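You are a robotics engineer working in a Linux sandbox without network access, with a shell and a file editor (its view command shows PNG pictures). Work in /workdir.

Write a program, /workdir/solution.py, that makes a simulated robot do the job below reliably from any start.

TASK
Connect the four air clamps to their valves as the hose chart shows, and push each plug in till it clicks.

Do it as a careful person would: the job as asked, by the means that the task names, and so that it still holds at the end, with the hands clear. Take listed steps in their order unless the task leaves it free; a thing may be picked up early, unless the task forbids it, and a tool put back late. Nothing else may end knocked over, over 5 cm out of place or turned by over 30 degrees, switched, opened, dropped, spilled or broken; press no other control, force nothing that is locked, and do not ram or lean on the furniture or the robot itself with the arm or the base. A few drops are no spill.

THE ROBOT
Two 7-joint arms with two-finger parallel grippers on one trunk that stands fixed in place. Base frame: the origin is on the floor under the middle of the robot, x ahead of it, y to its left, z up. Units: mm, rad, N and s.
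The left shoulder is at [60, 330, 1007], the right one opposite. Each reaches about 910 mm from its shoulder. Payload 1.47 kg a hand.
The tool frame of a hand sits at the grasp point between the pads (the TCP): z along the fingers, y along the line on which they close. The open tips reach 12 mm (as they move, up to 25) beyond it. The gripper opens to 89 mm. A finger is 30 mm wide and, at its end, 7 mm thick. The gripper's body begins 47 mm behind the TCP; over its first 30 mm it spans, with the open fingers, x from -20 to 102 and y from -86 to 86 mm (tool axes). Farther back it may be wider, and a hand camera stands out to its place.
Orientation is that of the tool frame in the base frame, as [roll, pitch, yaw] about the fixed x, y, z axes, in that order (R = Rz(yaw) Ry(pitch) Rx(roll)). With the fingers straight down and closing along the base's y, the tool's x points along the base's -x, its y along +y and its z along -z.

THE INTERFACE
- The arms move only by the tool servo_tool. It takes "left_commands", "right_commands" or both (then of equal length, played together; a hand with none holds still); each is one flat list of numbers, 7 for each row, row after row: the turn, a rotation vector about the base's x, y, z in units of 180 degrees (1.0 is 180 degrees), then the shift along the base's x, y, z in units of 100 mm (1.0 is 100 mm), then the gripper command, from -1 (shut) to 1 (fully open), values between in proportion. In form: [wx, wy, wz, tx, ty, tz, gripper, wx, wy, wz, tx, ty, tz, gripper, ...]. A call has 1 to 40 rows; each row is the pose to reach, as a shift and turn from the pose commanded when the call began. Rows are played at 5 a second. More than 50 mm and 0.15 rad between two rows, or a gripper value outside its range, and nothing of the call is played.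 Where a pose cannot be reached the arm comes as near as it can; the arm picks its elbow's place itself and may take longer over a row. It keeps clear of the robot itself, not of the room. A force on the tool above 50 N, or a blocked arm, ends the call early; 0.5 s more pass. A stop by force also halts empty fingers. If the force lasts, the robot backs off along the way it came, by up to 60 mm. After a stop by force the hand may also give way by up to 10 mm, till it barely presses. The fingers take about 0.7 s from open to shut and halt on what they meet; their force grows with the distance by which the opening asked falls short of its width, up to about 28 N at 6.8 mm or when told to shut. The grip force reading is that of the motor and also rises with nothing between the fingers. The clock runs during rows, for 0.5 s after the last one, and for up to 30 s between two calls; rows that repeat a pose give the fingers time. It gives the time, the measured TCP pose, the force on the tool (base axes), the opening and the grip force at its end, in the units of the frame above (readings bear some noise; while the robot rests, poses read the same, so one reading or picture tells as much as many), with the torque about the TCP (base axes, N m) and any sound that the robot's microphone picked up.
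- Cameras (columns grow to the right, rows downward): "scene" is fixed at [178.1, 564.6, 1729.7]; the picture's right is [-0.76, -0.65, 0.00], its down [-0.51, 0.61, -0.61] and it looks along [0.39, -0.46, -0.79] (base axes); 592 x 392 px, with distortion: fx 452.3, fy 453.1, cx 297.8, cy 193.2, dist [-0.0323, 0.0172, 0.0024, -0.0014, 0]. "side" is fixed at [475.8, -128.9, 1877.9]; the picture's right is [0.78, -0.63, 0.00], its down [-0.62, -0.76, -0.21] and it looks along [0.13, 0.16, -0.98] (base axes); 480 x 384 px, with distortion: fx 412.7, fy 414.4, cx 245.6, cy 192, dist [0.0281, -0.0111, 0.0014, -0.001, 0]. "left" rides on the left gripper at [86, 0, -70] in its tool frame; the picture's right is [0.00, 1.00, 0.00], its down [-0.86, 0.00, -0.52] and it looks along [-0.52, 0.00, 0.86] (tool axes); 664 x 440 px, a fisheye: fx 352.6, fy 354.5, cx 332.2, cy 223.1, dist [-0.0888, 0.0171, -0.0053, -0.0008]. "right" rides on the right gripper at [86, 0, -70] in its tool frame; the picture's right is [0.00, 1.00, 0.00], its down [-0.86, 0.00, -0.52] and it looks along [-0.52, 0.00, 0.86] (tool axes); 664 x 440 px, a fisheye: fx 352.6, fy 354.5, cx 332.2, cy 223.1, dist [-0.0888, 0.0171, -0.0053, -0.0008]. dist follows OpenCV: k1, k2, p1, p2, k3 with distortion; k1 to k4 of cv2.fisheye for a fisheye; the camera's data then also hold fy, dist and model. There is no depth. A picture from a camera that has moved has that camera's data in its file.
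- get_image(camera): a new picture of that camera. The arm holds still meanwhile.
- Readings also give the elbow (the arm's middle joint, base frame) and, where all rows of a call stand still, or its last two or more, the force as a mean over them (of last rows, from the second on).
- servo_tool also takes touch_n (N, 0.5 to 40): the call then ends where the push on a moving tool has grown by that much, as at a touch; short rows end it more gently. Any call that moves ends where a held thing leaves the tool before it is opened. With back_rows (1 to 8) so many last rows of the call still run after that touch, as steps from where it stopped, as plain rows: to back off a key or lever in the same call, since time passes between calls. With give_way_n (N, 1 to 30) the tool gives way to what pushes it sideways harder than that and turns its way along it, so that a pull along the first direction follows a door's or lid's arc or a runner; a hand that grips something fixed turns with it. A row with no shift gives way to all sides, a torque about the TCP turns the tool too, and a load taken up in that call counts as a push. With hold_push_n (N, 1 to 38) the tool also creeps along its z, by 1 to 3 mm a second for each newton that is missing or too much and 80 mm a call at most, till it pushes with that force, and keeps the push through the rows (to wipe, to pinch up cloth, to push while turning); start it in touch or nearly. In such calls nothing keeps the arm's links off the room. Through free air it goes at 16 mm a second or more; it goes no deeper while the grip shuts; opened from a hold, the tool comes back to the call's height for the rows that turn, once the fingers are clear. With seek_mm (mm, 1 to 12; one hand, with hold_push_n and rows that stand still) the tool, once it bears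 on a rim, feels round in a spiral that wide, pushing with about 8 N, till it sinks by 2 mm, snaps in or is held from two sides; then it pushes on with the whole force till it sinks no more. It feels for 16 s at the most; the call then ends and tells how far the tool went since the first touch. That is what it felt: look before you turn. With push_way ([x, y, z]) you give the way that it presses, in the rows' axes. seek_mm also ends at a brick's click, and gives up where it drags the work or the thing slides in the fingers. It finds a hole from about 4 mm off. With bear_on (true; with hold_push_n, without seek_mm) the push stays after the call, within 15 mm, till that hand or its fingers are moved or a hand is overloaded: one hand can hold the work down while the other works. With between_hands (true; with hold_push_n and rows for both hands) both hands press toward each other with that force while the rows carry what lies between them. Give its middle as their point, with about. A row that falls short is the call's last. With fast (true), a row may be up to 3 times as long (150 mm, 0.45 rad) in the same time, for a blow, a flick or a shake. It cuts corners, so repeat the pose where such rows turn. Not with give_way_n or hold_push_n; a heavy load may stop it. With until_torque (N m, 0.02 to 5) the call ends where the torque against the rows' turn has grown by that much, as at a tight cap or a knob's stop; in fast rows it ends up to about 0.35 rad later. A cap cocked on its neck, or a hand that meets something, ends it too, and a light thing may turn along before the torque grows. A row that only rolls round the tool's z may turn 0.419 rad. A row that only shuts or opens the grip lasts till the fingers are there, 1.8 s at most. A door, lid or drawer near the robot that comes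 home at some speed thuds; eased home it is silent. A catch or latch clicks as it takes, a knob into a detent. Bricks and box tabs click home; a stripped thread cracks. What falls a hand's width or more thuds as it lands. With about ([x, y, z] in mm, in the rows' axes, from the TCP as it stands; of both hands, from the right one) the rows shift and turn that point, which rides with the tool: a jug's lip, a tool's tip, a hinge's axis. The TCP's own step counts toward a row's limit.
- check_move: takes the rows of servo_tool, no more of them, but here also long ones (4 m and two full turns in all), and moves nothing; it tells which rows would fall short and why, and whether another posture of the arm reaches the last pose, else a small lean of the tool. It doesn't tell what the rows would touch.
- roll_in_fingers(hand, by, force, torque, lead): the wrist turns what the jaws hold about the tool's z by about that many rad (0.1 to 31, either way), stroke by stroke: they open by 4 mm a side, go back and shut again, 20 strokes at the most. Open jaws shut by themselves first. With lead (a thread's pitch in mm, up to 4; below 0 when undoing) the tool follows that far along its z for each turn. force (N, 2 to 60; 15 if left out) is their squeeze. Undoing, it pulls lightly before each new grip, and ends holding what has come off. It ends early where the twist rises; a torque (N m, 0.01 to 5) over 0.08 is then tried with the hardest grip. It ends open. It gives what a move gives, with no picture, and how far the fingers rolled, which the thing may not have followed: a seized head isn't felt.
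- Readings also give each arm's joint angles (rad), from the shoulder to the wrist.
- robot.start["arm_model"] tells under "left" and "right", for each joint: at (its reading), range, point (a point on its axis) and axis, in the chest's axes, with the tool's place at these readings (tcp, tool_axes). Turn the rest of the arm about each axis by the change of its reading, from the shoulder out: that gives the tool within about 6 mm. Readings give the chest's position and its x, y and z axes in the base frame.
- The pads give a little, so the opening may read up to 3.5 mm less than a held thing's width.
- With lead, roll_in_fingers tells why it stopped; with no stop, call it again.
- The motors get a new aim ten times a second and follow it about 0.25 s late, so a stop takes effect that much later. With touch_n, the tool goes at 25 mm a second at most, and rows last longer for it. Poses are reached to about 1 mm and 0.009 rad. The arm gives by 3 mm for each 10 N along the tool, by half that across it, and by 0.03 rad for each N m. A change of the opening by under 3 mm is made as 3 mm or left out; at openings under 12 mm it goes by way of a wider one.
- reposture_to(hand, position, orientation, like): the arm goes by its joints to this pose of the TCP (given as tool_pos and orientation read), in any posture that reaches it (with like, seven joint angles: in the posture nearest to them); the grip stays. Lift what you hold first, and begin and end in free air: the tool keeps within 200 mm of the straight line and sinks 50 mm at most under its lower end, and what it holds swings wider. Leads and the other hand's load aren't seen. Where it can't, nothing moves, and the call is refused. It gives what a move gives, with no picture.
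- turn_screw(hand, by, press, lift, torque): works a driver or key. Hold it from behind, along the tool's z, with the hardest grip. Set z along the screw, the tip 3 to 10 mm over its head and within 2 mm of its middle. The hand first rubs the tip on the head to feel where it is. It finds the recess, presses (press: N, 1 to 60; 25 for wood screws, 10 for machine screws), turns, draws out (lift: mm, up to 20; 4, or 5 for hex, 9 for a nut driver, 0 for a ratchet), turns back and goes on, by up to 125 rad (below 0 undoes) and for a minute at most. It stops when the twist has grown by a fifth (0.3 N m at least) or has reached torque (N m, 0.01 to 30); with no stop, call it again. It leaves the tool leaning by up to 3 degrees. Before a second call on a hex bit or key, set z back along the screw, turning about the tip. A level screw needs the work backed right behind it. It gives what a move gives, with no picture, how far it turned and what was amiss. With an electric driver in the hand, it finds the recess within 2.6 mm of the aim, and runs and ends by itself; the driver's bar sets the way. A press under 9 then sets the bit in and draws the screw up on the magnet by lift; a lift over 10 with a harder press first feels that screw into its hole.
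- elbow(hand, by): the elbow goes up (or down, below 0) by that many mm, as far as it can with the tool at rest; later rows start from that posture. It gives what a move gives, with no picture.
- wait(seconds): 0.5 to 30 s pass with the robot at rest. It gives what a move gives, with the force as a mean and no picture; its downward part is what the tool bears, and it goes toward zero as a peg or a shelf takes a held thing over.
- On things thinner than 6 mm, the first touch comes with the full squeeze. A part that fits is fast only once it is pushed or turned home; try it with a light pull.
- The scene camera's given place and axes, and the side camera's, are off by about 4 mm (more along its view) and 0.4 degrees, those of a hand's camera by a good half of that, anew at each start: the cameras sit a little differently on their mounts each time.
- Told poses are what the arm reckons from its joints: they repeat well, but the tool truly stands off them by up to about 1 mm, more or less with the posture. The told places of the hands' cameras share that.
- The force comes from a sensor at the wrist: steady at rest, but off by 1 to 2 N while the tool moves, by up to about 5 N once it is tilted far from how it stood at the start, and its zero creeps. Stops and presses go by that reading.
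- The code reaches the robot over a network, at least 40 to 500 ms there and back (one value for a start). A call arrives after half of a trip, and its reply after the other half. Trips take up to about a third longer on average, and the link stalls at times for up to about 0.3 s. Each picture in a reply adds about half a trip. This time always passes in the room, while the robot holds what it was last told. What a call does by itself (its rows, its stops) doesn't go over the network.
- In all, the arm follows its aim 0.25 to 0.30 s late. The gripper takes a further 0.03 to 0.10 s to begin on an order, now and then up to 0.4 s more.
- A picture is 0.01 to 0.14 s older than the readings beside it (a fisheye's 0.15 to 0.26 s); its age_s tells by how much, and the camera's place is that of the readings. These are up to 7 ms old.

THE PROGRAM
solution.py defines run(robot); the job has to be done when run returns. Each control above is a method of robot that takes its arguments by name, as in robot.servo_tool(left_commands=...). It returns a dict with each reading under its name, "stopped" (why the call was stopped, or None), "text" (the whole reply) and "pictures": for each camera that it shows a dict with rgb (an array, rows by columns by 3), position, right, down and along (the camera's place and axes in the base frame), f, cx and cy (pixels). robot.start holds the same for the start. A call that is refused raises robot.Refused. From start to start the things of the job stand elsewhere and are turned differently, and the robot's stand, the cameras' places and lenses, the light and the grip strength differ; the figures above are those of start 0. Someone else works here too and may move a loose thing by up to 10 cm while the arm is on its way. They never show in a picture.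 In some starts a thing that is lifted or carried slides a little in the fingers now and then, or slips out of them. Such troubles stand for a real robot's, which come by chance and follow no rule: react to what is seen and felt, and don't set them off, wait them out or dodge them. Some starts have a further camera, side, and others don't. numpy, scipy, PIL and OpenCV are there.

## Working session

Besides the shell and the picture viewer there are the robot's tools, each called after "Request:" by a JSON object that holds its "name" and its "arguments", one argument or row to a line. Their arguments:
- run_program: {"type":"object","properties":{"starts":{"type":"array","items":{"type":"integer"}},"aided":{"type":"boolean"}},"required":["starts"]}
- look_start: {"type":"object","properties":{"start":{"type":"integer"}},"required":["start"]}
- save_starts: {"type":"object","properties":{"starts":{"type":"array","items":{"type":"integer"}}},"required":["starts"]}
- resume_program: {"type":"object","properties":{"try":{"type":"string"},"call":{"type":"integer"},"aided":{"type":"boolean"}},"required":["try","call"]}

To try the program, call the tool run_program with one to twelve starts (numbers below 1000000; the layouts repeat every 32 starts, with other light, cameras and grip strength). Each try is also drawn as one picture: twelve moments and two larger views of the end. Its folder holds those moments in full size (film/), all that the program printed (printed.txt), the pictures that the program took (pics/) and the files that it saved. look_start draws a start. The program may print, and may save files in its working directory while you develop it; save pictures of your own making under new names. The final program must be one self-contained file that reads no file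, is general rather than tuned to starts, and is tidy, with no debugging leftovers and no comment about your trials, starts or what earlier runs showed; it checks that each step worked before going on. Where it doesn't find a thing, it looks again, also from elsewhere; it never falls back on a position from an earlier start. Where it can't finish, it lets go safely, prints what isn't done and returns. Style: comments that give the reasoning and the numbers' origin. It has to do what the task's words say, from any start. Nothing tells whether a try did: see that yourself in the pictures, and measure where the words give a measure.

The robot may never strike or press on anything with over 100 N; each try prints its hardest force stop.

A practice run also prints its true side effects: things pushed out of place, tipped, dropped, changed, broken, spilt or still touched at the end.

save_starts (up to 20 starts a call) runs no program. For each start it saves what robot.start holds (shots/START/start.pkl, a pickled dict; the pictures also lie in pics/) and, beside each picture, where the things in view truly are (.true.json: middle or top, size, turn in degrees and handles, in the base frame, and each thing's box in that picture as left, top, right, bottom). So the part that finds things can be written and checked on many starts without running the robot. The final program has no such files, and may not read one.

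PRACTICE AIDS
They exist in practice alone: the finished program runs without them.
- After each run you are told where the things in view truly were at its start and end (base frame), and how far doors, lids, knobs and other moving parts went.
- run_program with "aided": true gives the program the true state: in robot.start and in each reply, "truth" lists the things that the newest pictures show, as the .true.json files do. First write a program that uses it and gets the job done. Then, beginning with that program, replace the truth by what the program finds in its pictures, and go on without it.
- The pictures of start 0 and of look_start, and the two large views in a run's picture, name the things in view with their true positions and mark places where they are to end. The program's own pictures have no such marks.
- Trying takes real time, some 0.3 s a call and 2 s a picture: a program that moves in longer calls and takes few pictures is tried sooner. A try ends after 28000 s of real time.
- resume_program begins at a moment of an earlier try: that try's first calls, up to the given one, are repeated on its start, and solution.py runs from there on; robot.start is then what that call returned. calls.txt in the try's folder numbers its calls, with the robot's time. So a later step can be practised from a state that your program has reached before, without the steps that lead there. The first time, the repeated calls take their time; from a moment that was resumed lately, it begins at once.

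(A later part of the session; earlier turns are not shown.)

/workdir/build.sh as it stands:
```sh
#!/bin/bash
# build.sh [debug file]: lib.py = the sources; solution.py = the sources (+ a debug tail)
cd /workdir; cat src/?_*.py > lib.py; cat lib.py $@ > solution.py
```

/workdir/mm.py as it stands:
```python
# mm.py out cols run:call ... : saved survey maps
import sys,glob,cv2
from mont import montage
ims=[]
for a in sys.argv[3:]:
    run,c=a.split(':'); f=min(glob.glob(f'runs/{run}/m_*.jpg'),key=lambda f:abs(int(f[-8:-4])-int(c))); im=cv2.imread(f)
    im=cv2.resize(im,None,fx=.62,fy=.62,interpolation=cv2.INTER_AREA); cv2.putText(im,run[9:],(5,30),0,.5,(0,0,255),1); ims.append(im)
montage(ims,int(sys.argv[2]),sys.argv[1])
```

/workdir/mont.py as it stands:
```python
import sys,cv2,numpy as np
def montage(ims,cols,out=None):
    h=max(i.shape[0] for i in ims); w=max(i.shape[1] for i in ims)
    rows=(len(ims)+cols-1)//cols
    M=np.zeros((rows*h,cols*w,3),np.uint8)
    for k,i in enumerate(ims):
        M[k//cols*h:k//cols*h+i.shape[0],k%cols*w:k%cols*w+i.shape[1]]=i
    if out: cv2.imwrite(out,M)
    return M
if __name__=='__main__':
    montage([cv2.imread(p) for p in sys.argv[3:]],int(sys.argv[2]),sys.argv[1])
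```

Request:
{"name": "resume_program", "arguments": {
  "try": "030_start80",
  "call": 599
}}

```text
start 80: the program ran to its end; ended at 1102 s after 114 calls; force stops 0; side effects: none; picture: runs/031_start80/film.png
truly, at the start (base frame, mm): blue hose middle [551.0, 325.0, 743.0]; blue hose plug middle [579.0, 221.0, 746.0], turned 95.0 degrees; blue hose plug middle [542.0, 218.0, 746.0], turned 95.0 degrees; yellow hose middle [554.0, -375.0, 743.0]; yellow hose plug middle [562.0, -268.0, 746.0], turned 96.0 degrees; yellow hose plug middle [524.0, -273.0, 746.0], turned 96.0 degrees; blue hose middle [657.0, -372.0, 743.0]; blue hose plug middle [702.0, -275.0, 746.0], turned 75.0 degrees; blue hose plug middle [665.0, -266.0, 746.0], turned 75.0 degrees; yellow hose middle [664.0, 305.0, 743.0]; yellow hose plug middle [664.0, 198.0, 746.0], turned 79.0 degrees; yellow hose plug middle [627.0, 205.0, 746.0], turned 79.0 degrees; blue hose middle [814.0, 202.0, 743.0]; blue hose plug middle [814.0, 93.0, 746.0], turned 86.0 degrees; blue hose plug middle [781.0, 112.0, 746.0], turned 39.0 degrees; yellow hose middle [791.0, -225.0, 743.0]
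truly, at the end (base frame, mm): blue hose middle [691.0, 43.0, 825.0]; blue hose plug middle [625.0, 118.0, 806.0], turned -172.0 degrees; blue hose plug middle [712.0, -42.0, 806.0], turned 134.0 degrees; yellow hose middle [698.0, -86.0, 816.0]; yellow hose plug middle [624.0, -159.0, 807.0], turned -7.0 degrees; yellow hose plug middle [712.0, 2.0, 806.0], turned 51.0 degrees; blue hose middle [703.0, -59.0, 818.0]; blue hose plug middle [624.0, -122.0, 806.0], turned -10.0 degrees; blue hose plug middle [712.0, 38.0, 806.0], turned 49.0 degrees; yellow hose middle [692.0, 3.0, 819.0]; yellow hose plug middle [624.0, 82.0, 806.0], turned -168.0 degrees; yellow hose plug middle [712.0, -78.0, 806.0], turned 127.0 degrees; blue hose middle [814.0, 202.0, 743.0]; blue hose plug middle [814.0, 93.0, 746.0], turned 86.0 degrees; blue hose plug middle [781.0, 112.0, 746.0], turned 39.0 degrees; yellow hose middle [712.0, -107.0, 843.0]
end t=1102 real=341 calls=114
```

```bash
cd /workdir && python3 lg.py 031_start80 | cut -c1-200; ls runs/031_start80/m_*; python3 mm.py v/a.png 2 031_start80:1 031_start80:25 031_start80:70
```

```text
 932 #8 B r b(850,-251,118|0.85) V4b@-93- TOW
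 964 #24 B r >V4b/35f167 ?/13 rg b(774,-263,78|0.74) 
1048 #81 F r >C3b/86 b(701,-322,-136|0.82) 
runs/031_start80/m_0008.jpg
runs/031_start80/m_0024.jpg
runs/031_start80/m_0081.jpg
```

View /workdir/v/a.png

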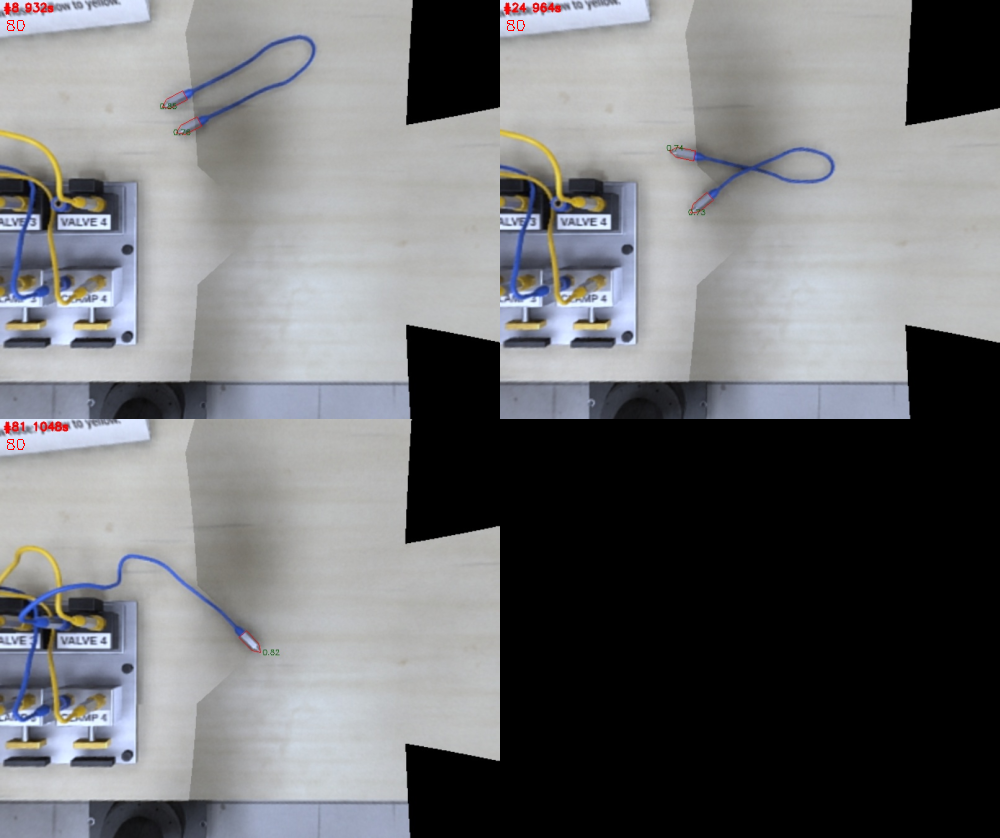

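```bash
cd /workdir && ./build.sh debug_tail.py && cp solution.py old/sol_032.py
```

```text
(no output)
```

Request:
{"name": "run_program", "arguments": {
  "starts": [88,89,90,91,92,93,94,95,102,106,107,112]
}}

```text
start 88: the program ran to its end; ended at 1978 s after 1296 calls; force stops 0; side effects: none; picture: runs/032_start88/film.png
truly, at the start (base frame, mm): blue hose middle [558.0, 364.0, 743.0]; blue hose plug middle [592.0, 262.0, 746.0], turned 98.0 degrees; blue hose plug middle [554.0, 257.0, 746.0], turned 98.0 degrees; yellow hose middle [625.0, -300.0, 744.0]; yellow hose plug middle [611.0, -195.0, 746.0], turned -167.0 degrees; yellow hose plug middle [579.0, -203.0, 746.0], turned -180.0 degrees; blue hose middle [683.0, -343.0, 744.0]; blue hose plug middle [696.0, -230.0, 746.0], turned 88.0 degrees; blue hose plug middle [668.0, -248.0, 746.0], turned -97.0 degrees; yellow hose middle [653.0, 349.0, 743.0]; yellow hose plug middle [680.0, 245.0, 746.0], turned 94.0 degrees; yellow hose plug middle [642.0, 243.0, 746.0], turned 94.0 degrees; blue hose middle [741.0, 363.0, 743.0]; blue hose plug middle [772.0, 260.0, 746.0], turned 97.0 degrees; blue hose plug middle [734.0, 256.0, 746.0], turned 96.0 degrees; yellow hose middle [742.0, -351.0, 743.0]
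truly, at the end (base frame, mm): blue hose middle [702.0, 93.0, 811.0]; blue hose plug middle [624.0, 168.0, 806.0], turned -171.0 degrees; blue hose plug middle [712.0, 8.0, 806.0], turned 128.0 degrees; yellow hose middle [706.0, -33.0, 853.0]; yellow hose plug middle [712.0, -108.0, 806.0], turned -36.0 degrees; yellow hose plug middle [624.0, -28.0, 806.0], turned 54.0 degrees; blue hose middle [715.0, -15.0, 865.0]; blue hose plug middle [712.0, -72.0, 806.0], turned 164.0 degrees; blue hose plug middle [625.0, 8.0, 806.0], turned 47.0 degrees; yellow hose middle [694.0, 55.0, 822.0]; yellow hose plug middle [624.0, 132.0, 806.0], turned -175.0 degrees; yellow hose plug middle [712.0, -29.0, 806.0], turned 125.0 degrees; blue hose middle [705.0, 90.0, 843.0]; blue hose plug middle [712.0, 168.0, 806.0], turned -165.0 degrees; blue hose plug middle [625.0, 87.0, 806.0], turned 129.0 degrees; yellow hose middle [701.0, -59.0, 819.0]
trying again: a hose's second plug is not in sight
trying again: the fingers shut to 0.0 mm, which is not the plug alone
trying again: a hose's second plug is not in sight
end t=1978 real=2905 calls=1296

start 89: the program ran to its end; ended at 1193 s after 835 calls; force stops 1, the hardest at 50 N; side effects: none; picture: runs/032_start89/film.png
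truly, at the start (base frame, mm): blue hose middle [547.0, 326.0, 743.0]; blue hose plug middle [593.0, 228.0, 746.0], turned 105.0 degrees; blue hose plug middle [556.0, 219.0, 746.0], turned 105.0 degrees; yellow hose middle [499.0, -346.0, 742.0]; yellow hose plug middle [561.0, -258.0, 746.0], turned -16.0 degrees; yellow hose plug middle [526.0, -242.0, 746.0], turned 60.0 degrees; blue hose middle [651.0, -340.0, 743.0]; blue hose plug middle [689.0, -240.0, 746.0], turned 79.0 degrees; blue hose plug middle [652.0, -233.0, 746.0], turned 79.0 degrees; yellow hose middle [721.0, 316.0, 743.0]; yellow hose plug middle [696.0, 212.0, 746.0], turned 66.0 degrees; yellow hose plug middle [661.0, 227.0, 746.0], turned 66.0 degrees; blue hose middle [796.0, 351.0, 743.0]; blue hose plug middle [776.0, 245.0, 746.0], turned 69.0 degrees; blue hose plug middle [740.0, 259.0, 746.0], turned 69.0 degrees; yellow hose middle [752.0, -375.0, 744.0]
truly, at the end (base frame, mm): blue hose middle [684.0, 35.0, 817.0]; blue hose plug middle [624.0, 118.0, 806.0], turned -177.0 degrees; blue hose plug middle [712.0, -42.0, 806.0], turned 126.0 degrees; yellow hose middle [696.0, -87.0, 818.0]; yellow hose plug middle [624.0, -158.0, 807.0], turned -2.0 degrees; yellow hose plug middle [712.0, 2.0, 807.0], turned 28.0 degrees; blue hose middle [703.0, -58.0, 814.0]; blue hose plug middle [624.0, -122.0, 807.0], turned -17.0 degrees; blue hose plug middle [712.0, 38.0, 807.0], turned 26.0 degrees; yellow hose middle [685.0, 0.0, 808.0]; yellow hose plug middle [624.0, 82.0, 807.0], turned -175.0 degrees; yellow hose plug middle [712.0, -79.0, 806.0], turned 128.0 degrees; blue hose middle [703.0, 40.0, 849.0]; blue hose plug middle [712.0, 118.0, 806.0], turned -160.0 degrees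; blue hose plug middle [624.0, 38.0, 806.0], turned 125.0 degrees; yellow hose middle [695.0, -97.0, 889.0]
end t=1193 real=1789 calls=835

start 90: the program ran to its end; ended at 1226 s after 830 calls; force stops 0; side effects: none; picture: runs/032_start90/film.png
truly, at the start (base frame, mm): blue hose middle [526.0, 348.0, 743.0]; blue hose plug middle [594.0, 265.0, 746.0], turned 119.0 degrees; blue hose plug middle [561.0, 247.0, 746.0], turned 119.0 degrees; yellow hose middle [541.0, -395.0, 743.0]; yellow hose plug middle [574.0, -293.0, 746.0], turned 82.0 degrees; yellow hose plug middle [536.0, -288.0, 746.0], turned 82.0 degrees; blue hose middle [701.0, -353.0, 743.0]; blue hose plug middle [685.0, -248.0, 746.0], turned 109.0 degrees; blue hose plug middle [649.0, -260.0, 746.0], turned 109.0 degrees; yellow hose middle [656.0, 310.0, 743.0]; yellow hose plug middle [680.0, 205.0, 746.0], turned 92.0 degrees; yellow hose plug middle [642.0, 204.0, 746.0], turned 92.0 degrees; blue hose middle [804.0, 206.0, 745.0]; blue hose plug middle [813.0, 97.0, 746.0], turned 63.0 degrees; blue hose plug middle [778.0, 113.0, 746.0], turned 21.0 degrees; yellow hose middle [818.0, -290.0, 743.0]
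truly, at the end (base frame, mm): blue hose middle [679.0, 36.0, 819.0]; blue hose plug middle [624.0, 118.0, 807.0], turned -174.0 degrees; blue hose plug middle [712.0, -43.0, 807.0], turned 156.0 degrees; yellow hose middle [694.0, -72.0, 836.0]; yellow hose plug middle [625.0, -159.0, 807.0], turned 26.0 degrees; yellow hose plug middle [712.0, 2.0, 806.0], turned 54.0 degrees; blue hose middle [683.0, -50.0, 824.0]; blue hose plug middle [624.0, -122.0, 806.0], turned -4.0 degrees; blue hose plug middle [712.0, 38.0, 806.0], turned 47.0 degrees; yellow hose middle [690.0, -4.0, 806.0]; yellow hose plug middle [624.0, 82.0, 807.0], turned -172.0 degrees; yellow hose plug middle [712.0, -78.0, 806.0], turned 154.0 degrees; blue hose middle [636.0, 108.0, 821.0]; blue hose plug middle [712.0, 118.0, 806.0], turned 170.0 degrees; blue hose plug middle [625.0, 38.0, 806.0], turned -146.0 degrees; yellow hose middle [703.0, -83.0, 857.0]
end t=1225 real=1901 calls=830

start 91: the program ran to its end; ended at 1510 s after 892 calls; force stops 0; side effects: none; picture: runs/032_start91/film.png
truly, at the start (base frame, mm): blue hose middle [581.0, 346.0, 743.0]; blue hose plug middle [598.0, 240.0, 746.0], turned 89.0 degrees; blue hose plug middle [560.0, 241.0, 746.0], turned 88.0 degrees; yellow hose middle [603.0, -368.0, 743.0]; yellow hose plug middle [617.0, -261.0, 746.0], turned 92.0 degrees; yellow hose plug middle [580.0, -263.0, 746.0], turned 92.0 degrees; blue hose middle [843.0, -227.0, 743.0]; blue hose plug middle [836.0, -120.0, 746.0], turned 111.0 degrees; blue hose plug middle [799.0, -129.0, 746.0], turned 91.0 degrees; yellow hose middle [680.0, 319.0, 743.0]; yellow hose plug middle [690.0, 213.0, 746.0], turned 84.0 degrees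; yellow hose plug middle [652.0, 216.0, 746.0], turned 85.0 degrees; blue hose middle [761.0, 374.0, 743.0]; blue hose plug middle [779.0, 268.0, 746.0], turned 89.0 degrees; blue hose plug middle [741.0, 269.0, 746.0], turned 89.0 degrees; yellow hose middle [731.0, -356.0, 743.0]
truly, at the end (base frame, mm): blue hose middle [671.0, 25.0, 814.0]; blue hose plug middle [624.0, 118.0, 807.0], turned 155.0 degrees; blue hose plug middle [712.0, -42.0, 806.0], turned 156.0 degrees; yellow hose middle [695.0, -88.0, 816.0]; yellow hose plug middle [624.0, -159.0, 807.0], turned -9.0 degrees; yellow hose plug middle [712.0, 2.0, 807.0], turned 25.0 degrees; blue hose middle [669.0, -39.0, 827.0]; blue hose plug middle [712.0, 37.0, 806.0], turned -155.0 degrees; blue hose plug middle [624.0, -123.0, 806.0], turned -6.0 degrees; yellow hose middle [692.0, 6.0, 818.0]; yellow hose plug middle [624.0, 82.0, 806.0], turned -173.0 degrees; yellow hose plug middle [711.0, -78.0, 807.0], turned 117.0 degrees; blue hose middle [710.0, 63.0, 866.0]; blue hose plug middle [712.0, 118.0, 806.0], turned -167.0 degrees; blue hose plug middle [625.0, 38.0, 806.0], turned 156.0 degrees; yellow hose middle [696.0, -98.0, 889.0]
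trying again: the fingers shut to 13.1 mm, which is not one hose
trying again: the fingers shut to 12.8 mm, which is not one hose
end t=1510 real=2126 calls=892

start 92: the program ran to its end; ended at 1219 s after 876 calls; force stops 0; side effects: none; picture: runs/032_start92/film.png
truly, at the start (base frame, mm): blue hose middle [579.0, 340.0, 743.0]; blue hose plug middle [568.0, 237.0, 746.0], turned 91.0 degrees; blue hose plug middle [536.0, 239.0, 746.0], turned 66.0 degrees; yellow hose middle [557.0, -391.0, 743.0]; yellow hose plug middle [567.0, -284.0, 746.0], turned 94.0 degrees; yellow hose plug middle [529.0, -287.0, 746.0], turned 95.0 degrees; blue hose middle [658.0, -353.0, 743.0]; blue hose plug middle [667.0, -247.0, 746.0], turned 95.0 degrees; blue hose plug middle [629.0, -250.0, 746.0], turned 95.0 degrees; yellow hose middle [666.0, 325.0, 743.0]; yellow hose plug middle [682.0, 217.0, 746.0], turned 64.0 degrees; yellow hose plug middle [643.0, 223.0, 746.0], turned 94.0 degrees; blue hose middle [775.0, 338.0, 743.0]; blue hose plug middle [775.0, 231.0, 746.0], turned 80.0 degrees; blue hose plug middle [738.0, 237.0, 746.0], turned 79.0 degrees; yellow hose middle [854.0, -267.0, 744.0]
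truly, at the end (base frame, mm): blue hose middle [670.0, 34.0, 818.0]; blue hose plug middle [624.0, 118.0, 807.0], turned -174.0 degrees; blue hose plug middle [712.0, -42.0, 806.0], turned 133.0 degrees; yellow hose middle [700.0, -86.0, 815.0]; yellow hose plug middle [624.0, -158.0, 806.0], turned -7.0 degrees; yellow hose plug middle [712.0, 2.0, 806.0], turned 53.0 degrees; blue hose middle [686.0, -53.0, 822.0]; blue hose plug middle [624.0, -123.0, 807.0], turned -6.0 degrees; blue hose plug middle [712.0, 38.0, 806.0], turned 35.0 degrees; yellow hose middle [693.0, 4.0, 820.0]; yellow hose plug middle [625.0, 82.0, 806.0], turned -167.0 degrees; yellow hose plug middle [712.0, -78.0, 806.0], turned 133.0 degrees; blue hose middle [692.0, 63.0, 894.0]; blue hose plug middle [712.0, 118.0, 806.0], turned -157.0 degrees; blue hose plug middle [625.0, 38.0, 806.0], turned 126.0 degrees; yellow hose middle [714.0, -118.0, 813.0]
end t=1219 real=1820 calls=876

start 93: the program ran to its end; ended at 1351 s after 927 calls; force stops 0; side effects: none; picture: runs/032_start93/film.png
truly, at the start (base frame, mm): blue hose middle [614.0, 411.0, 743.0]; blue hose plug middle [596.0, 305.0, 746.0], turned 70.0 degrees; blue hose plug middle [560.0, 318.0, 746.0], turned 70.0 degrees; yellow hose middle [628.0, -341.0, 744.0]; yellow hose plug middle [621.0, -236.0, 746.0], turned -77.0 degrees; yellow hose plug middle [582.0, -243.0, 746.0], turned 46.0 degrees; blue hose middle [658.0, -304.0, 743.0]; blue hose plug middle [703.0, -208.0, 746.0], turned 123.0 degrees; blue hose plug middle [667.0, -197.0, 746.0], turned 124.0 degrees; yellow hose middle [844.0, 270.0, 743.0]; yellow hose plug middle [823.0, 164.0, 746.0], turned 44.0 degrees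; yellow hose plug middle [788.0, 178.0, 746.0], turned 50.0 degrees; blue hose middle [743.0, 361.0, 743.0]; blue hose plug middle [768.0, 257.0, 746.0], turned 93.0 degrees; blue hose plug middle [730.0, 255.0, 746.0], turned 93.0 degrees; yellow hose middle [781.0, -214.0, 743.0]
truly, at the end (base frame, mm): blue hose middle [699.0, 94.0, 813.0]; blue hose plug middle [624.0, 167.0, 807.0], turned -168.0 degrees; blue hose plug middle [712.0, 8.0, 806.0], turned 131.0 degrees; yellow hose middle [670.0, -27.0, 816.0]; yellow hose plug middle [624.0, -108.0, 806.0], turned -4.0 degrees; yellow hose plug middle [712.0, 52.0, 806.0], turned 51.0 degrees; blue hose middle [674.0, 9.0, 809.0]; blue hose plug middle [624.0, -72.0, 806.0], turned 4.0 degrees; blue hose plug middle [712.0, 88.0, 806.0], turned 28.0 degrees; yellow hose middle [709.0, 76.0, 814.0]; yellow hose plug middle [712.0, -28.0, 806.0], turned -110.0 degrees; yellow hose plug middle [625.0, 132.0, 806.0], turned 172.0 degrees; blue hose middle [712.0, 101.0, 852.0]; blue hose plug middle [712.0, 168.0, 806.0], turned -167.0 degrees; blue hose plug middle [625.0, 88.0, 806.0], turned 129.0 degrees; yellow hose middle [689.0, -56.0, 895.0]
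trying again: a hose's second plug is not in sight
end t=1351 real=1983 calls=927

start 94: the program ran to its end; ended at 1326 s after 915 calls; force stops 0; side effects: none; picture: runs/032_start94/film.png
truly, at the start (base frame, mm): blue hose middle [629.0, 264.0, 744.0]; blue hose plug middle [589.0, 167.0, 746.0], turned 145.0 degrees; blue hose plug middle [575.0, 173.0, 746.0], turned 140.0 degrees; yellow hose middle [622.0, -401.0, 743.0]; yellow hose plug middle [626.0, -294.0, 746.0], turned 49.0 degrees; yellow hose plug middle [588.0, -299.0, 746.0], turned 98.0 degrees; blue hose middle [684.0, -413.0, 744.0]; blue hose plug middle [700.0, -308.0, 746.0], turned -42.0 degrees; blue hose plug middle [662.0, -308.0, 746.0], turned 31.0 degrees; yellow hose middle [675.0, 300.0, 743.0]; yellow hose plug middle [698.0, 193.0, 746.0], turned 68.0 degrees; yellow hose plug middle [666.0, 198.0, 746.0], turned 77.0 degrees; blue hose middle [747.0, 297.0, 743.0]; blue hose plug middle [770.0, 192.0, 746.0], turned 92.0 degrees; blue hose plug middle [732.0, 191.0, 746.0], turned 92.0 degrees; yellow hose middle [737.0, -396.0, 744.0]
truly, at the end (base frame, mm): blue hose middle [679.0, 55.0, 880.0]; blue hose plug middle [712.0, 67.0, 807.0], turned -167.0 degrees; blue hose plug middle [625.0, -12.0, 806.0], turned 102.0 degrees; yellow hose middle [709.0, -134.0, 841.0]; yellow hose plug middle [712.0, -208.0, 806.0], turned -16.0 degrees; yellow hose plug middle [625.0, -128.0, 806.0], turned 54.0 degrees; blue hose middle [704.0, -108.0, 819.0]; blue hose plug middle [624.0, -172.0, 807.0], turned -25.0 degrees; blue hose plug middle [712.0, -12.0, 806.0], turned 83.0 degrees; yellow hose middle [679.0, -52.0, 811.0]; yellow hose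 plug middle [624.0, 32.0, 807.0], turned 176.0 degrees; yellow hose plug middle [711.0, -129.0, 807.0], turned 155.0 degrees; blue hose middle [707.0, 7.0, 817.0]; blue hose plug middle [624.0, 68.0, 807.0], turned -156.0 degrees; blue hose plug middle [711.0, -92.0, 806.0], turned 155.0 degrees; yellow hose middle [699.0, -136.0, 815.0]
trying again: a hose's second plug is not in sight
end t=1326 real=1888 calls=915

start 95: the program ran to its end; ended at 1412 s after 861 calls; force stops 1, the hardest at 50 N; side effects: none; picture: runs/032_start95/film.png
truly, at the start (base frame, mm): blue hose middle [567.0, 371.0, 743.0]; blue hose plug middle [578.0, 264.0, 746.0], turned 85.0 degrees; blue hose plug middle [540.0, 267.0, 746.0], turned 85.0 degrees; yellow hose middle [563.0, -303.0, 743.0]; yellow hose plug middle [602.0, -203.0, 746.0], turned 78.0 degrees; yellow hose plug middle [565.0, -195.0, 746.0], turned 78.0 degrees; blue hose middle [687.0, -303.0, 743.0]; blue hose plug middle [705.0, -197.0, 746.0], turned 90.0 degrees; blue hose plug middle [667.0, -198.0, 746.0], turned 90.0 degrees; yellow hose middle [701.0, 414.0, 744.0]; yellow hose plug middle [686.0, 309.0, 746.0], turned 172.0 degrees; yellow hose plug middle [650.0, 319.0, 746.0], turned 142.0 degrees; blue hose middle [791.0, 272.0, 745.0]; blue hose plug middle [843.0, 179.0, 746.0], turned 59.0 degrees; blue hose plug middle [807.0, 167.0, 746.0], turned 168.0 degrees; yellow hose middle [778.0, -207.0, 743.0]
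truly, at the end (base frame, mm): blue hose middle [698.0, 92.0, 806.0]; blue hose plug middle [624.0, 168.0, 807.0], turned -154.0 degrees; blue hose plug middle [712.0, 8.0, 806.0], turned 128.0 degrees; yellow hose middle [671.0, -28.0, 818.0]; yellow hose plug middle [624.0, -108.0, 807.0], turned 6.0 degrees; yellow hose plug middle [712.0, 52.0, 807.0], turned 54.0 degrees; blue hose middle [682.0, 11.0, 811.0]; blue hose plug middle [624.0, -72.0, 807.0], turned 2.0 degrees; blue hose plug middle [712.0, 88.0, 806.0], turned 84.0 degrees; yellow hose middle [710.0, 52.0, 841.0]; yellow hose plug middle [624.0, 132.0, 806.0], turned -178.0 degrees; yellow hose plug middle [712.0, -28.0, 806.0], turned 94.0 degrees; blue hose middle [712.0, 99.0, 837.0]; blue hose plug middle [712.0, 168.0, 806.0], turned -145.0 degrees; blue hose plug middle [624.0, 88.0, 807.0], turned 134.0 degrees; yellow hose middle [707.0, -70.0, 865.0]
end t=1412 real=2033 calls=861

start 102: the program ran to its end; ended at 2364 s after 1303 calls; force stops 0; side effects: none; picture: runs/032_start102/film.png
truly, at the start (base frame, mm): blue hose middle [580.0, 416.0, 743.0]; blue hose plug middle [607.0, 312.0, 746.0], turned 94.0 degrees; blue hose plug middle [569.0, 309.0, 746.0], turned 94.0 degrees; yellow hose middle [614.0, -338.0, 744.0]; yellow hose plug middle [598.0, -235.0, 746.0], turned -166.0 degrees; yellow hose plug middle [562.0, -242.0, 746.0], turned 175.0 degrees; blue hose middle [674.0, -369.0, 745.0]; blue hose plug middle [688.0, -261.0, 746.0], turned -46.0 degrees; blue hose plug middle [666.0, -268.0, 746.0], turned -88.0 degrees; yellow hose middle [698.0, 351.0, 743.0]; yellow hose plug middle [694.0, 244.0, 746.0], turned 77.0 degrees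; yellow hose plug middle [657.0, 252.0, 746.0], turned 77.0 degrees; blue hose middle [865.0, 275.0, 743.0]; blue hose plug middle [850.0, 169.0, 746.0], turned 141.0 degrees; blue hose plug middle [814.0, 180.0, 746.0], turned 145.0 degrees; yellow hose middle [713.0, -357.0, 744.0]
truly, at the end (base frame, mm): blue hose middle [702.0, 95.0, 816.0]; blue hose plug middle [624.0, 168.0, 807.0], turned -169.0 degrees; blue hose plug middle [712.0, 8.0, 806.0], turned 133.0 degrees; yellow hose middle [710.0, -29.0, 859.0]; yellow hose plug middle [625.0, -28.0, 806.0], turned 107.0 degrees; yellow hose plug middle [712.0, -108.0, 806.0], turned -44.0 degrees; blue hose middle [680.0, -86.0, 830.0]; blue hose plug middle [625.0, 8.0, 806.0], turned -125.0 degrees; blue hose plug middle [712.0, -72.0, 806.0], turned 164.0 degrees; yellow hose middle [686.0, 55.0, 823.0]; yellow hose plug middle [624.0, 132.0, 807.0], turned 175.0 degrees; yellow hose plug middle [712.0, -28.0, 806.0], turned 127.0 degrees; blue hose middle [667.0, 138.0, 866.0]; blue hose plug middle [712.0, 168.0, 806.0], turned -145.0 degrees; blue hose plug middle [626.0, 89.0, 807.0], turned 7.0 degrees; yellow hose middle [686.0, -39.0, 810.0]
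trying again: the fingers shut to 9.4 mm, which is not one hose
trying again: the fingers shut to 10.1 mm, which is not one hose
trying again: the plug is no longer there
trying again: the fingers shut to 2.8 mm, which is not the plug alone
trying again: the fingers shut to 0.0 mm, which is not the plug alone
trying again: the right arm was refused a move (row 1 steps farther than a row can; nothing moved)
end t=2364 real=3356 calls=1303

start 106: the program ran to its end; ended at 1496 s after 895 calls; force stops 0; side effects: none; picture: runs/032_start106/film.png
truly, at the start (base frame, mm): blue hose middle [559.0, 411.0, 743.0]; blue hose plug middle [616.0, 320.0, 746.0], turned 112.0 degrees; blue hose plug middle [581.0, 306.0, 746.0], turned 111.0 degrees; yellow hose middle [556.0, -306.0, 743.0]; yellow hose plug middle [571.0, -200.0, 746.0], turned 92.0 degrees; yellow hose plug middle [533.0, -201.0, 746.0], turned 92.0 degrees; blue hose middle [627.0, -286.0, 743.0]; blue hose plug middle [650.0, -181.0, 746.0], turned 88.0 degrees; blue hose plug middle [612.0, -180.0, 746.0], turned 88.0 degrees; yellow hose middle [743.0, 211.0, 749.0]; yellow hose plug middle [831.0, 146.0, 746.0], turned -177.0 degrees; yellow hose plug middle [798.0, 127.0, 746.0], turned -157.0 degrees; blue hose middle [650.0, 352.0, 743.0]; blue hose plug middle [694.0, 253.0, 746.0], turned 87.0 degrees; blue hose plug middle [657.0, 244.0, 746.0], turned 103.0 degrees; yellow hose middle [688.0, -287.0, 743.0]
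truly, at the end (base frame, mm): blue hose middle [689.0, 101.0, 846.0]; blue hose plug middle [712.0, 8.0, 808.0], turned -24.0 degrees; blue hose plug middle [624.0, 168.0, 807.0], turned -164.0 degrees; yellow hose middle [689.0, -54.0, 894.0]; yellow hose plug middle [711.0, -108.0, 806.0], turned -13.0 degrees; yellow hose plug middle [625.0, -28.0, 806.0], turned 55.0 degrees; blue hose middle [683.0, 10.0, 808.0]; blue hose plug middle [624.0, -73.0, 807.0], turned -16.0 degrees; blue hose plug middle [712.0, 88.0, 806.0], turned 44.0 degrees; yellow hose middle [677.0, 78.0, 833.0]; yellow hose plug middle [713.0, 131.0, 807.0], turned -168.0 degrees; yellow hose plug middle [624.0, 51.0, 807.0], turned 139.0 degrees; blue hose middle [714.0, 102.0, 854.0]; blue hose plug middle [712.0, 168.0, 806.0], turned -167.0 degrees; blue hose plug middle [625.0, 88.0, 806.0], turned 125.0 degrees; yellow hose middle [671.0, -27.0, 817.0]
end t=1496 real=2204 calls=895

start 107: the program ran to its end; ended at 1806 s after 1277 calls; force stops 1, the hardest at 50 N; side effects: none; picture: runs/032_start107/film.png
truly, at the start (base frame, mm): blue hose middle [642.0, 199.0, 743.0]; blue hose plug middle [621.0, 94.0, 746.0], turned 69.0 degrees; blue hose plug middle [586.0, 108.0, 746.0], turned 68.0 degrees; yellow hose middle [608.0, -489.0, 744.0]; yellow hose plug middle [626.0, -387.0, 746.0], turned -56.0 degrees; yellow hose plug middle [589.0, -379.0, 746.0], turned 50.0 degrees; blue hose middle [660.0, -509.0, 745.0]; blue hose plug middle [701.0, -406.0, 746.0], turned 141.0 degrees; blue hose plug middle [662.0, -406.0, 746.0], turned -9.0 degrees; yellow hose middle [777.0, 88.0, 743.0]; yellow hose plug middle [822.0, -4.0, 746.0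], turned 110.0 degrees; yellow hose plug middle [785.0, -15.0, 746.0], turned 32.0 degrees; blue hose middle [769.0, 279.0, 743.0]; blue hose plug middle [761.0, 172.0, 746.0], turned 91.0 degrees; blue hose plug middle [724.0, 181.0, 746.0], turned 75.0 degrees; yellow hose middle [747.0, -438.0, 744.0]
truly, at the end (base frame, mm): blue hose middle [704.0, -54.0, 825.0]; blue hose plug middle [625.0, 18.0, 806.0], turned -169.0 degrees; blue hose plug middle [711.0, -142.0, 806.0], turned 127.0 degrees; yellow hose middle [573.0, -452.0, 744.0]; yellow hose plug middle [633.0, -371.0, 747.0], turned -117.0 degrees; yellow hose plug middle [648.0, -378.0, 746.0], turned -64.0 degrees; blue hose middle [710.0, -152.0, 848.0]; blue hose plug middle [712.0, -222.0, 806.0], turned -42.0 degrees; blue hose plug middle [625.0, -142.0, 806.0], turned -163.0 degrees; yellow hose middle [684.0, -91.0, 816.0]; yellow hose plug middle [624.0, -18.0, 806.0], turned -159.0 degrees; yellow hose plug middle [712.0, -178.0, 807.0], turned 155.0 degrees; blue hose middle [770.0, 278.0, 743.0]; blue hose plug middle [761.0, 172.0, 746.0], turned 102.0 degrees; blue hose plug middle [724.0, 181.0, 746.0], turned 75.0 degrees; yellow hose middle [707.0, -198.0, 821.0]
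trying again: the right arm fell short of a pose (None)
trying again: the right arm fell short of a pose (None)
trying again: the fingers shut to 2.4 mm, which is not the plug alone
trying again: the plug did not go in
not done, no plug in: clamp 2 blue, clamp 2 yellow, clamp 3 yellow, valve 1 blue, valve 1 yellow, valve 4 yellow
end t=1806 real=2554 calls=1277

start 112: the program ran to its end; ended at 1359 s after 942 calls; force stops 0; side effects: none; picture: runs/032_start112/film.png
truly, at the start (base frame, mm): blue hose middle [551.0, 325.0, 743.0]; blue hose plug middle [579.0, 221.0, 746.0], turned 95.0 degrees; blue hose plug middle [542.0, 218.0, 746.0], turned 95.0 degrees; yellow hose middle [554.0, -375.0, 743.0]; yellow hose plug middle [562.0, -268.0, 746.0], turned 96.0 degrees; yellow hose plug middle [524.0, -273.0, 746.0], turned 96.0 degrees; blue hose middle [657.0, -372.0, 743.0]; blue hose plug middle [702.0, -275.0, 746.0], turned 75.0 degrees; blue hose plug middle [665.0, -266.0, 746.0], turned 75.0 degrees; yellow hose middle [664.0, 305.0, 743.0]; yellow hose plug middle [664.0, 198.0, 746.0], turned 79.0 degrees; yellow hose plug middle [627.0, 205.0, 746.0], turned 79.0 degrees; blue hose middle [814.0, 202.0, 743.0]; blue hose plug middle [814.0, 93.0, 746.0], turned 86.0 degrees; blue hose plug middle [781.0, 112.0, 746.0], turned 39.0 degrees; yellow hose middle [791.0, -225.0, 743.0]
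truly, at the end (base frame, mm): blue hose middle [691.0, 38.0, 815.0]; blue hose plug middle [625.0, 118.0, 806.0], turned -174.0 degrees; blue hose plug middle [712.0, -42.0, 806.0], turned 124.0 degrees; yellow hose middle [697.0, -86.0, 817.0]; yellow hose plug middle [624.0, -159.0, 806.0], turned -7.0 degrees; yellow hose plug middle [712.0, 2.0, 806.0], turned 53.0 degrees; blue hose middle [705.0, -58.0, 819.0]; blue hose plug middle [625.0, -122.0, 806.0], turned -8.0 degrees; blue hose plug middle [712.0, 38.0, 806.0], turned 51.0 degrees; yellow hose middle [684.0, -1.0, 808.0]; yellow hose plug middle [624.0, 82.0, 807.0], turned -172.0 degrees; yellow hose plug middle [712.0, -79.0, 806.0], turned 127.0 degrees; blue hose middle [711.0, 35.0, 848.0]; blue hose plug middle [625.0, 38.0, 806.0], turned 4.0 degrees; blue hose plug middle [712.0, 118.0, 806.0], turned 12.0 degrees; yellow hose middle [703.0, -111.0, 835.0]
end t=1359 real=2029 calls=942
```

```bash
cd /workdir; for s in 107 102 88; do echo "== $s"; python3 lg.py 032_start$s | cut -c1-200; done
```

```text
== 107

  63 #51 B l >C1y/40s10f200 y(817,6,-72|0.51) 
 126 #94 F l t13 >V3y/35s-20 y(651,190,114|0.75) 
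 200 #141 B l >C1b/35 rg b(621,104,-105|0.79) 
 273 #195 F l >V3b/40s-10 b(638,208,116|0.84) 
 338 #238 B r >C4y/35s-20f167 y(744,-341,101|0.69) 
 399 #279 F r c0.51 y(656,-473,-107|0.87) V2y- TOW !right arm fell short of a pose (None)
 424 #293 F r c0.79 y(657,-475,-105|0.91) V2y- TOW !right arm fell short of a pose (None)
 450 #308 F r c0.67 y(657,-473,-108|0.82) V2y- UNPLUG [pop#314] >C4y/35 CHK(5,-0.3)
 524 #356 F r c0.81 y(659,-469,-106|0.83) V2y- TOW
 556 #372 F r >V2y/35f167 x rg y(610,-449,-131|0.77) 
 653 #441 B r >C4b/35s-10 b(839,-293,64|0.69) 
 712 #481 F r c0.96 b(675,-413,-106|0.96) V2b- TOW
 743 #497 F r c0.31 t15 >V2b/35 b(634,-411,-127|0.75) 
 813 #541 B r >V4b/35f167 ?/14 rg b(698,-417,76|0.78) 
 888 #598 F r t13 >C3b/35s10 x [force#640] -4.2/15 NOTHOME x x x -0.9/3 rg ?/18 rg NOTHOME ?/-20 x x x ?/6 rg ?/10 rg !shut 2.4 mm t [thud#789]
1130 #797 F r fe=None UNPLUG [pop#803] >V4b/35f167 CHK(9,0.0)
1205 #846 F r >C3b/86f167 x rg 5.3/15 NOTHOME x x x x x x x x !plug did not go in
1405 #1015 F r b(692,-412,154|0.65) C3b- TOW
1440 #1032 F r >C3b/86f167 x x b(660,-379,165|0.75) 
1523 #1091 B r c0.93 y(603,-393,109|0.59) V4y@-98- TOW
1548 #1107 B r c0.61 y(543,-480,95|0.62) V4y@-98- TOW
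1571 #1123 B r c0.53 y(650,-483,43|0.72) V4y@-98- TOW
1594 #1139 B r c0.88 y(584,-446,63|0.54) V4y@-98- TOW
1618 #1155 B r c0.98 y(568,-380,63|0.73) V4y@-98- TOW
1642 #1171 B r c0.96 y(629,-419,64|0.73) V4y@-98- TOW
1666 #1187 B r c0.97 y(589,-378,63|0.65) V4y@-98- TOW
1690 #1203 B r c0.84 y(648,-398,64|0.67) V4y@-98- TOW
1715 #1219 B r c0.98 y(589,-378,62|0.69) V4y@-98- TOW
1739 #1235 B r c0.72 y(659,-424,32|0.64) V4y@-98- TOW
1762 #1251 B r c0.94 y(706,-463,63|0.68) V4y@-113- TOW
1787 #1267 B r c0.96 y(669,-419,63|0.76) V4y@-98- TOW
== 102

  77 #47 B r >C4b/35s-10f167 rg b(801,-183,83|0.83) 
 167 #101 F r c0.56 b(709,-318,-92|0.57) V2b- TOW !shut 9.4 mm o
 197 #116 F r c0.42 b(712,-315,-89|0.85) V2b- TOW
 233 #133 F r c0.80 b(622,-261,-119|0.88) V2b- UNPLUG [pop#138] >C4b/35 CHK(1,-0.6)
 320 #181 F r c0.86 b(675,-274,-107|0.86) V2b- TOW
 357 #197 F r t12 >V2b/40f167 b(598,-266,-131|0.85) 
 438 #240 B r >C4y/35 rg y(721,-256,62|0.63) 
 528 #294 F r >V2y/35 rg y(704,-304,-76|0.69) 
 643 #358 B l >C1y/35 rg y(696,255,-103|0.82) 
 732 #411 F l >V3y/40 y(684,321,104|0.76) 
 815 #456 B l >C1b/35 rg b(607,323,-88|0.89) 
 900 #508 F l >V3b/35 -6.5/7 rg b(637,359,118|0.79) 
1008 #569 B l u131 b(852,180,-107|0.95) V1b@98- TOW
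1042 #585 B l u150 t8 >V1b/35f215 -3.0/-24 b(645,270,-115|0.80) 
1115 #625 F l u162 >C2b/40 b(645,339,122|0.80) 
1193 #665 B l u170 y(675,292,107|0.83) V1y@93- TOW !shut 10.1 mm 
1227 #680 B l y(680,292,108|0.76) V1y@118- TOW
1265 #697 B l u178 >V1y/40f193 rg y(666,292,52|0.68) 
1363 #754 F l u111 !plug is no longer there
1388 #771 F l u106 !shut 2.8 mm t
1428 #794 F l u89 >C2y/40s-10 y(676,274,38|0.78) 
1505 #837 B r u103 >V4y/35f167 rg y(604,-242,106|0.72) 
1598 #894 F r c1.00 u139 y(725,-274,-103|0.71) C3y- TOW
1634 #910 F r c0.94 u58 y(646,-283,-135|0.86) C3y- TOW
1663 #926 F r c0.68 u16 y(684,-296,-129|0.45) C3y- UNPLUG [pop#931] >V4y/35f145 x rg CHK(13,0.7)
1791 #1003 F r c0.60 u82 y(610,-260,-127|0.79) C3y- TOW
1826 #1019 F r c0.82 u85 y(697,-297,-94|0.91) C3y- TOW
1864 #1035 F r c0.81 u92 y(650,-291,-129|0.84) C3y- UNPLUG [pop#1040] >V4y/35f160 x ?/12 rg !shut 0.0 mm t
1956 #1088 B r u190 >V4b/35f167 !right arm was refused a move (row 1 st
2016 #1116 B r u195 t12 >V4b/35s10f167 -2.7/-25 b(614,-349,-120|0.63)  CHK(13,0.6)
2122 #1171 F r >C3b/86 b(666,-189,-167|0.79) 
2196 #1214 B r >V4y/35f167 y(532,-416,-81|0.78) 
2275 #1257 F r >C3y/86f167 y(749,-216,136|0.68)  CHK(16,0.7)
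== 88

  68 #47 B r >C4b/35s-10f160 rg b(841,-107,74|0.59) 
 148 #104 F r fe=None !se's second plug is not in sight
 159 #113 F r fe=None UNPLUG [pop#119] >C4b/35f167 CHK(1,-0.5)
 237 #161 F r t13 >V2b/35 -6.0/-29 x [blocked#209] -2.5/9 rg !shut 0.0 mm t
 342 #233 F r fe=None UNPLUG [pop#239] >C4b/35 CHK(1,0.5)
 420 #281 F r c0.73 b(644,-272,-67|0.86) V2b- TOW
 453 #297 F r c0.70 b(620,-269,-80|0.79) V2b- TOW
 486 #313 F r c0.72 b(619,-267,-84|0.89) V2b- UNPLUG [pop#318] >C4b/35f160 CHK(1,-0.5)
 563 #361 F r t1 >V2b/35 rg b(569,-276,-89|0.73) 
 656 #424 B r >C4y/35s-10f167 y(766,-257,88|0.62) 
 717 #466 F r fe=None !se's second plug is not in sight
 728 #475 F r fe=None UNPLUG [pop#481] >C4y/35f167 CHK(3,0.5)
 805 #524 F r c0.79 y(643,-331,-95|0.79) V2y- TOW
 838 #540 F r >V2y/40f160 -5.0/8 rg y(589,-295,-138|0.76) 
 928 #600 B l >C1y/35 rg y(681,256,-85|0.84) 
1004 #654 F l >V3y/40 rg y(672,330,108|0.69) 
1100 #715 B l >C1b/35 -6.5/8 rg b(592,273,-84|0.91) 
1178 #771 F l >V3b/35 rg b(632,358,120|0.84) 
1271 #831 B l >V1b/40f193 ?/-22 rg b(772,271,-83|0.76) 
1354 #889 F l >C2b/40s-20 x rg b(706,359,123|0.75) 
1456 #958 B l y(861,327,-107|0.80) V1y@93- TOW
1488 #974 B l t3 >V1y/40s30f193 y(730,329,-123|0.78) 
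1550 #1017 F l >C2y/86f193 y(733,337,118|0.64) 
1618 #1060 B r u126 >V4y/35f145 ?/12 rg y(613,-206,110|0.75) 
1697 #1116 F r c0.74 y(632,-312,-132|0.70) C3y- TOW
1731 #1132 F r >C3y/86 y(634,-274,-156|0.77) 
1795 #1173 B r >V4b/40f167 rg b(687,-289,20|0.69) 
1879 #1232 F r >C3b/35s20 rg b(729,-302,-106|0.67)  CHK(16,0.5)
```

```bash
cd /workdir && for s in 89 90 91 92 93 94 95 106 112; do echo "== $s"; python3 lg.py 032_start$s | grep -E "TOW|UNPLUG|!| x |NOTHOME|\[|CHK" | cut -c1-200; done
```

```text
== 89
 400 #285 F r >V2b/40 [force#316] rg b(636,-301,-122|0.80) 
 623 #439 B r b(833,-328,87|0.94) V4b@-118- TOW
 724 #512 F r c0.45 b(488,-220,-175|0.66) C3b- TOW
1118 #788 F l >C2y/35s-10 y(761,331,87|0.62)  CHK(16,0.6)
== 90
 662 #447 B r u169 >V4y/35s-30f167 ?/-22 x y(830,-194,93|0.76) 
1154 #784 F l >C2y/86 y(727,285,115|0.64)  CHK(16,0.6)
== 91
 489 #289 F r c0.60 b(734,-317,-94|0.98) V2b- TOW !shut 13.1 mm 
 514 #304 F r c0.76 b(735,-315,-96|0.99) V2b- TOW !shut 12.8 mm 
 813 #482 B r b(726,-284,126|0.66) V4b@-113- TOW
1416 #843 F l >C2b/40s-20 b(718,325,115|0.69)  CHK(16,0.6)
== 92
1004 #728 F l c0.99 y(492,182,175|0.45) C2y- TOW
1149 #828 F l >C2b/86 b(717,318,120|0.70)  CHK(16,0.5)
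== 93
 698 #483 B l y(798,312,-84|0.66) V1y@118- TOW
 807 #554 F l fe=None !se's second plug is not in sight
 820 #563 F l c0.91 y(492,247,171|0.52) C2y- TOW
1276 #878 F r >C3y/86 y(727,-304,-115|0.70)  CHK(16,0.2)
== 94
 129 #90 F l >V3y/40s-20 x rg y(691,202,104|0.70) 
 286 #203 F l fe=None !se's second plug is not in sight
 296 #212 F l fe=None UNPLUG [pop#218] >C1b/35 CHK(3,-0.7)
 371 #261 F l c0.75 b(675,305,90|0.82) V3b- TOW
 891 #616 B r b(866,-259,106|0.88) V4b@-98- TOW
1177 #813 B l c0.92 b(595,175,-121|0.53) V1b@93- TOW
1261 #872 F l >C2b/86 b(687,267,126|0.76)  CHK(16,0.3)
== 95
 649 #401 F l t10 >V3y/35 [force#431] y(676,376,98|0.56) 
 901 #548 B l c1.00 y(764,323,-52|0.77) V1y@93- TOW
1305 #798 F r >C3y/35s20 rg y(711,-317,-115|0.73)  CHK(16,0.5)
== 106
 872 #526 F l c0.91 y(693,346,110|0.90) C2y- TOW
 907 #542 F l c0.32 >C2y/50f200 x [left the#582] ?/18 rg y(631,302,143|0.84) 
1412 #847 F r >C3y/86 y(729,-308,-114|0.61)  CHK(16,0.3)
== 112
 864 #610 B r b(850,-250,117|0.93) V4b@-93- TOW
1017 #710 B l b(820,102,-119|0.88) V1b@93- TOW
1175 #822 B l y(872,206,-110|0.80) V1y@93- TOW
1281 #894 F l >C2y/35s-20 y(689,301,116|0.67)  CHK(16,0.3)
```

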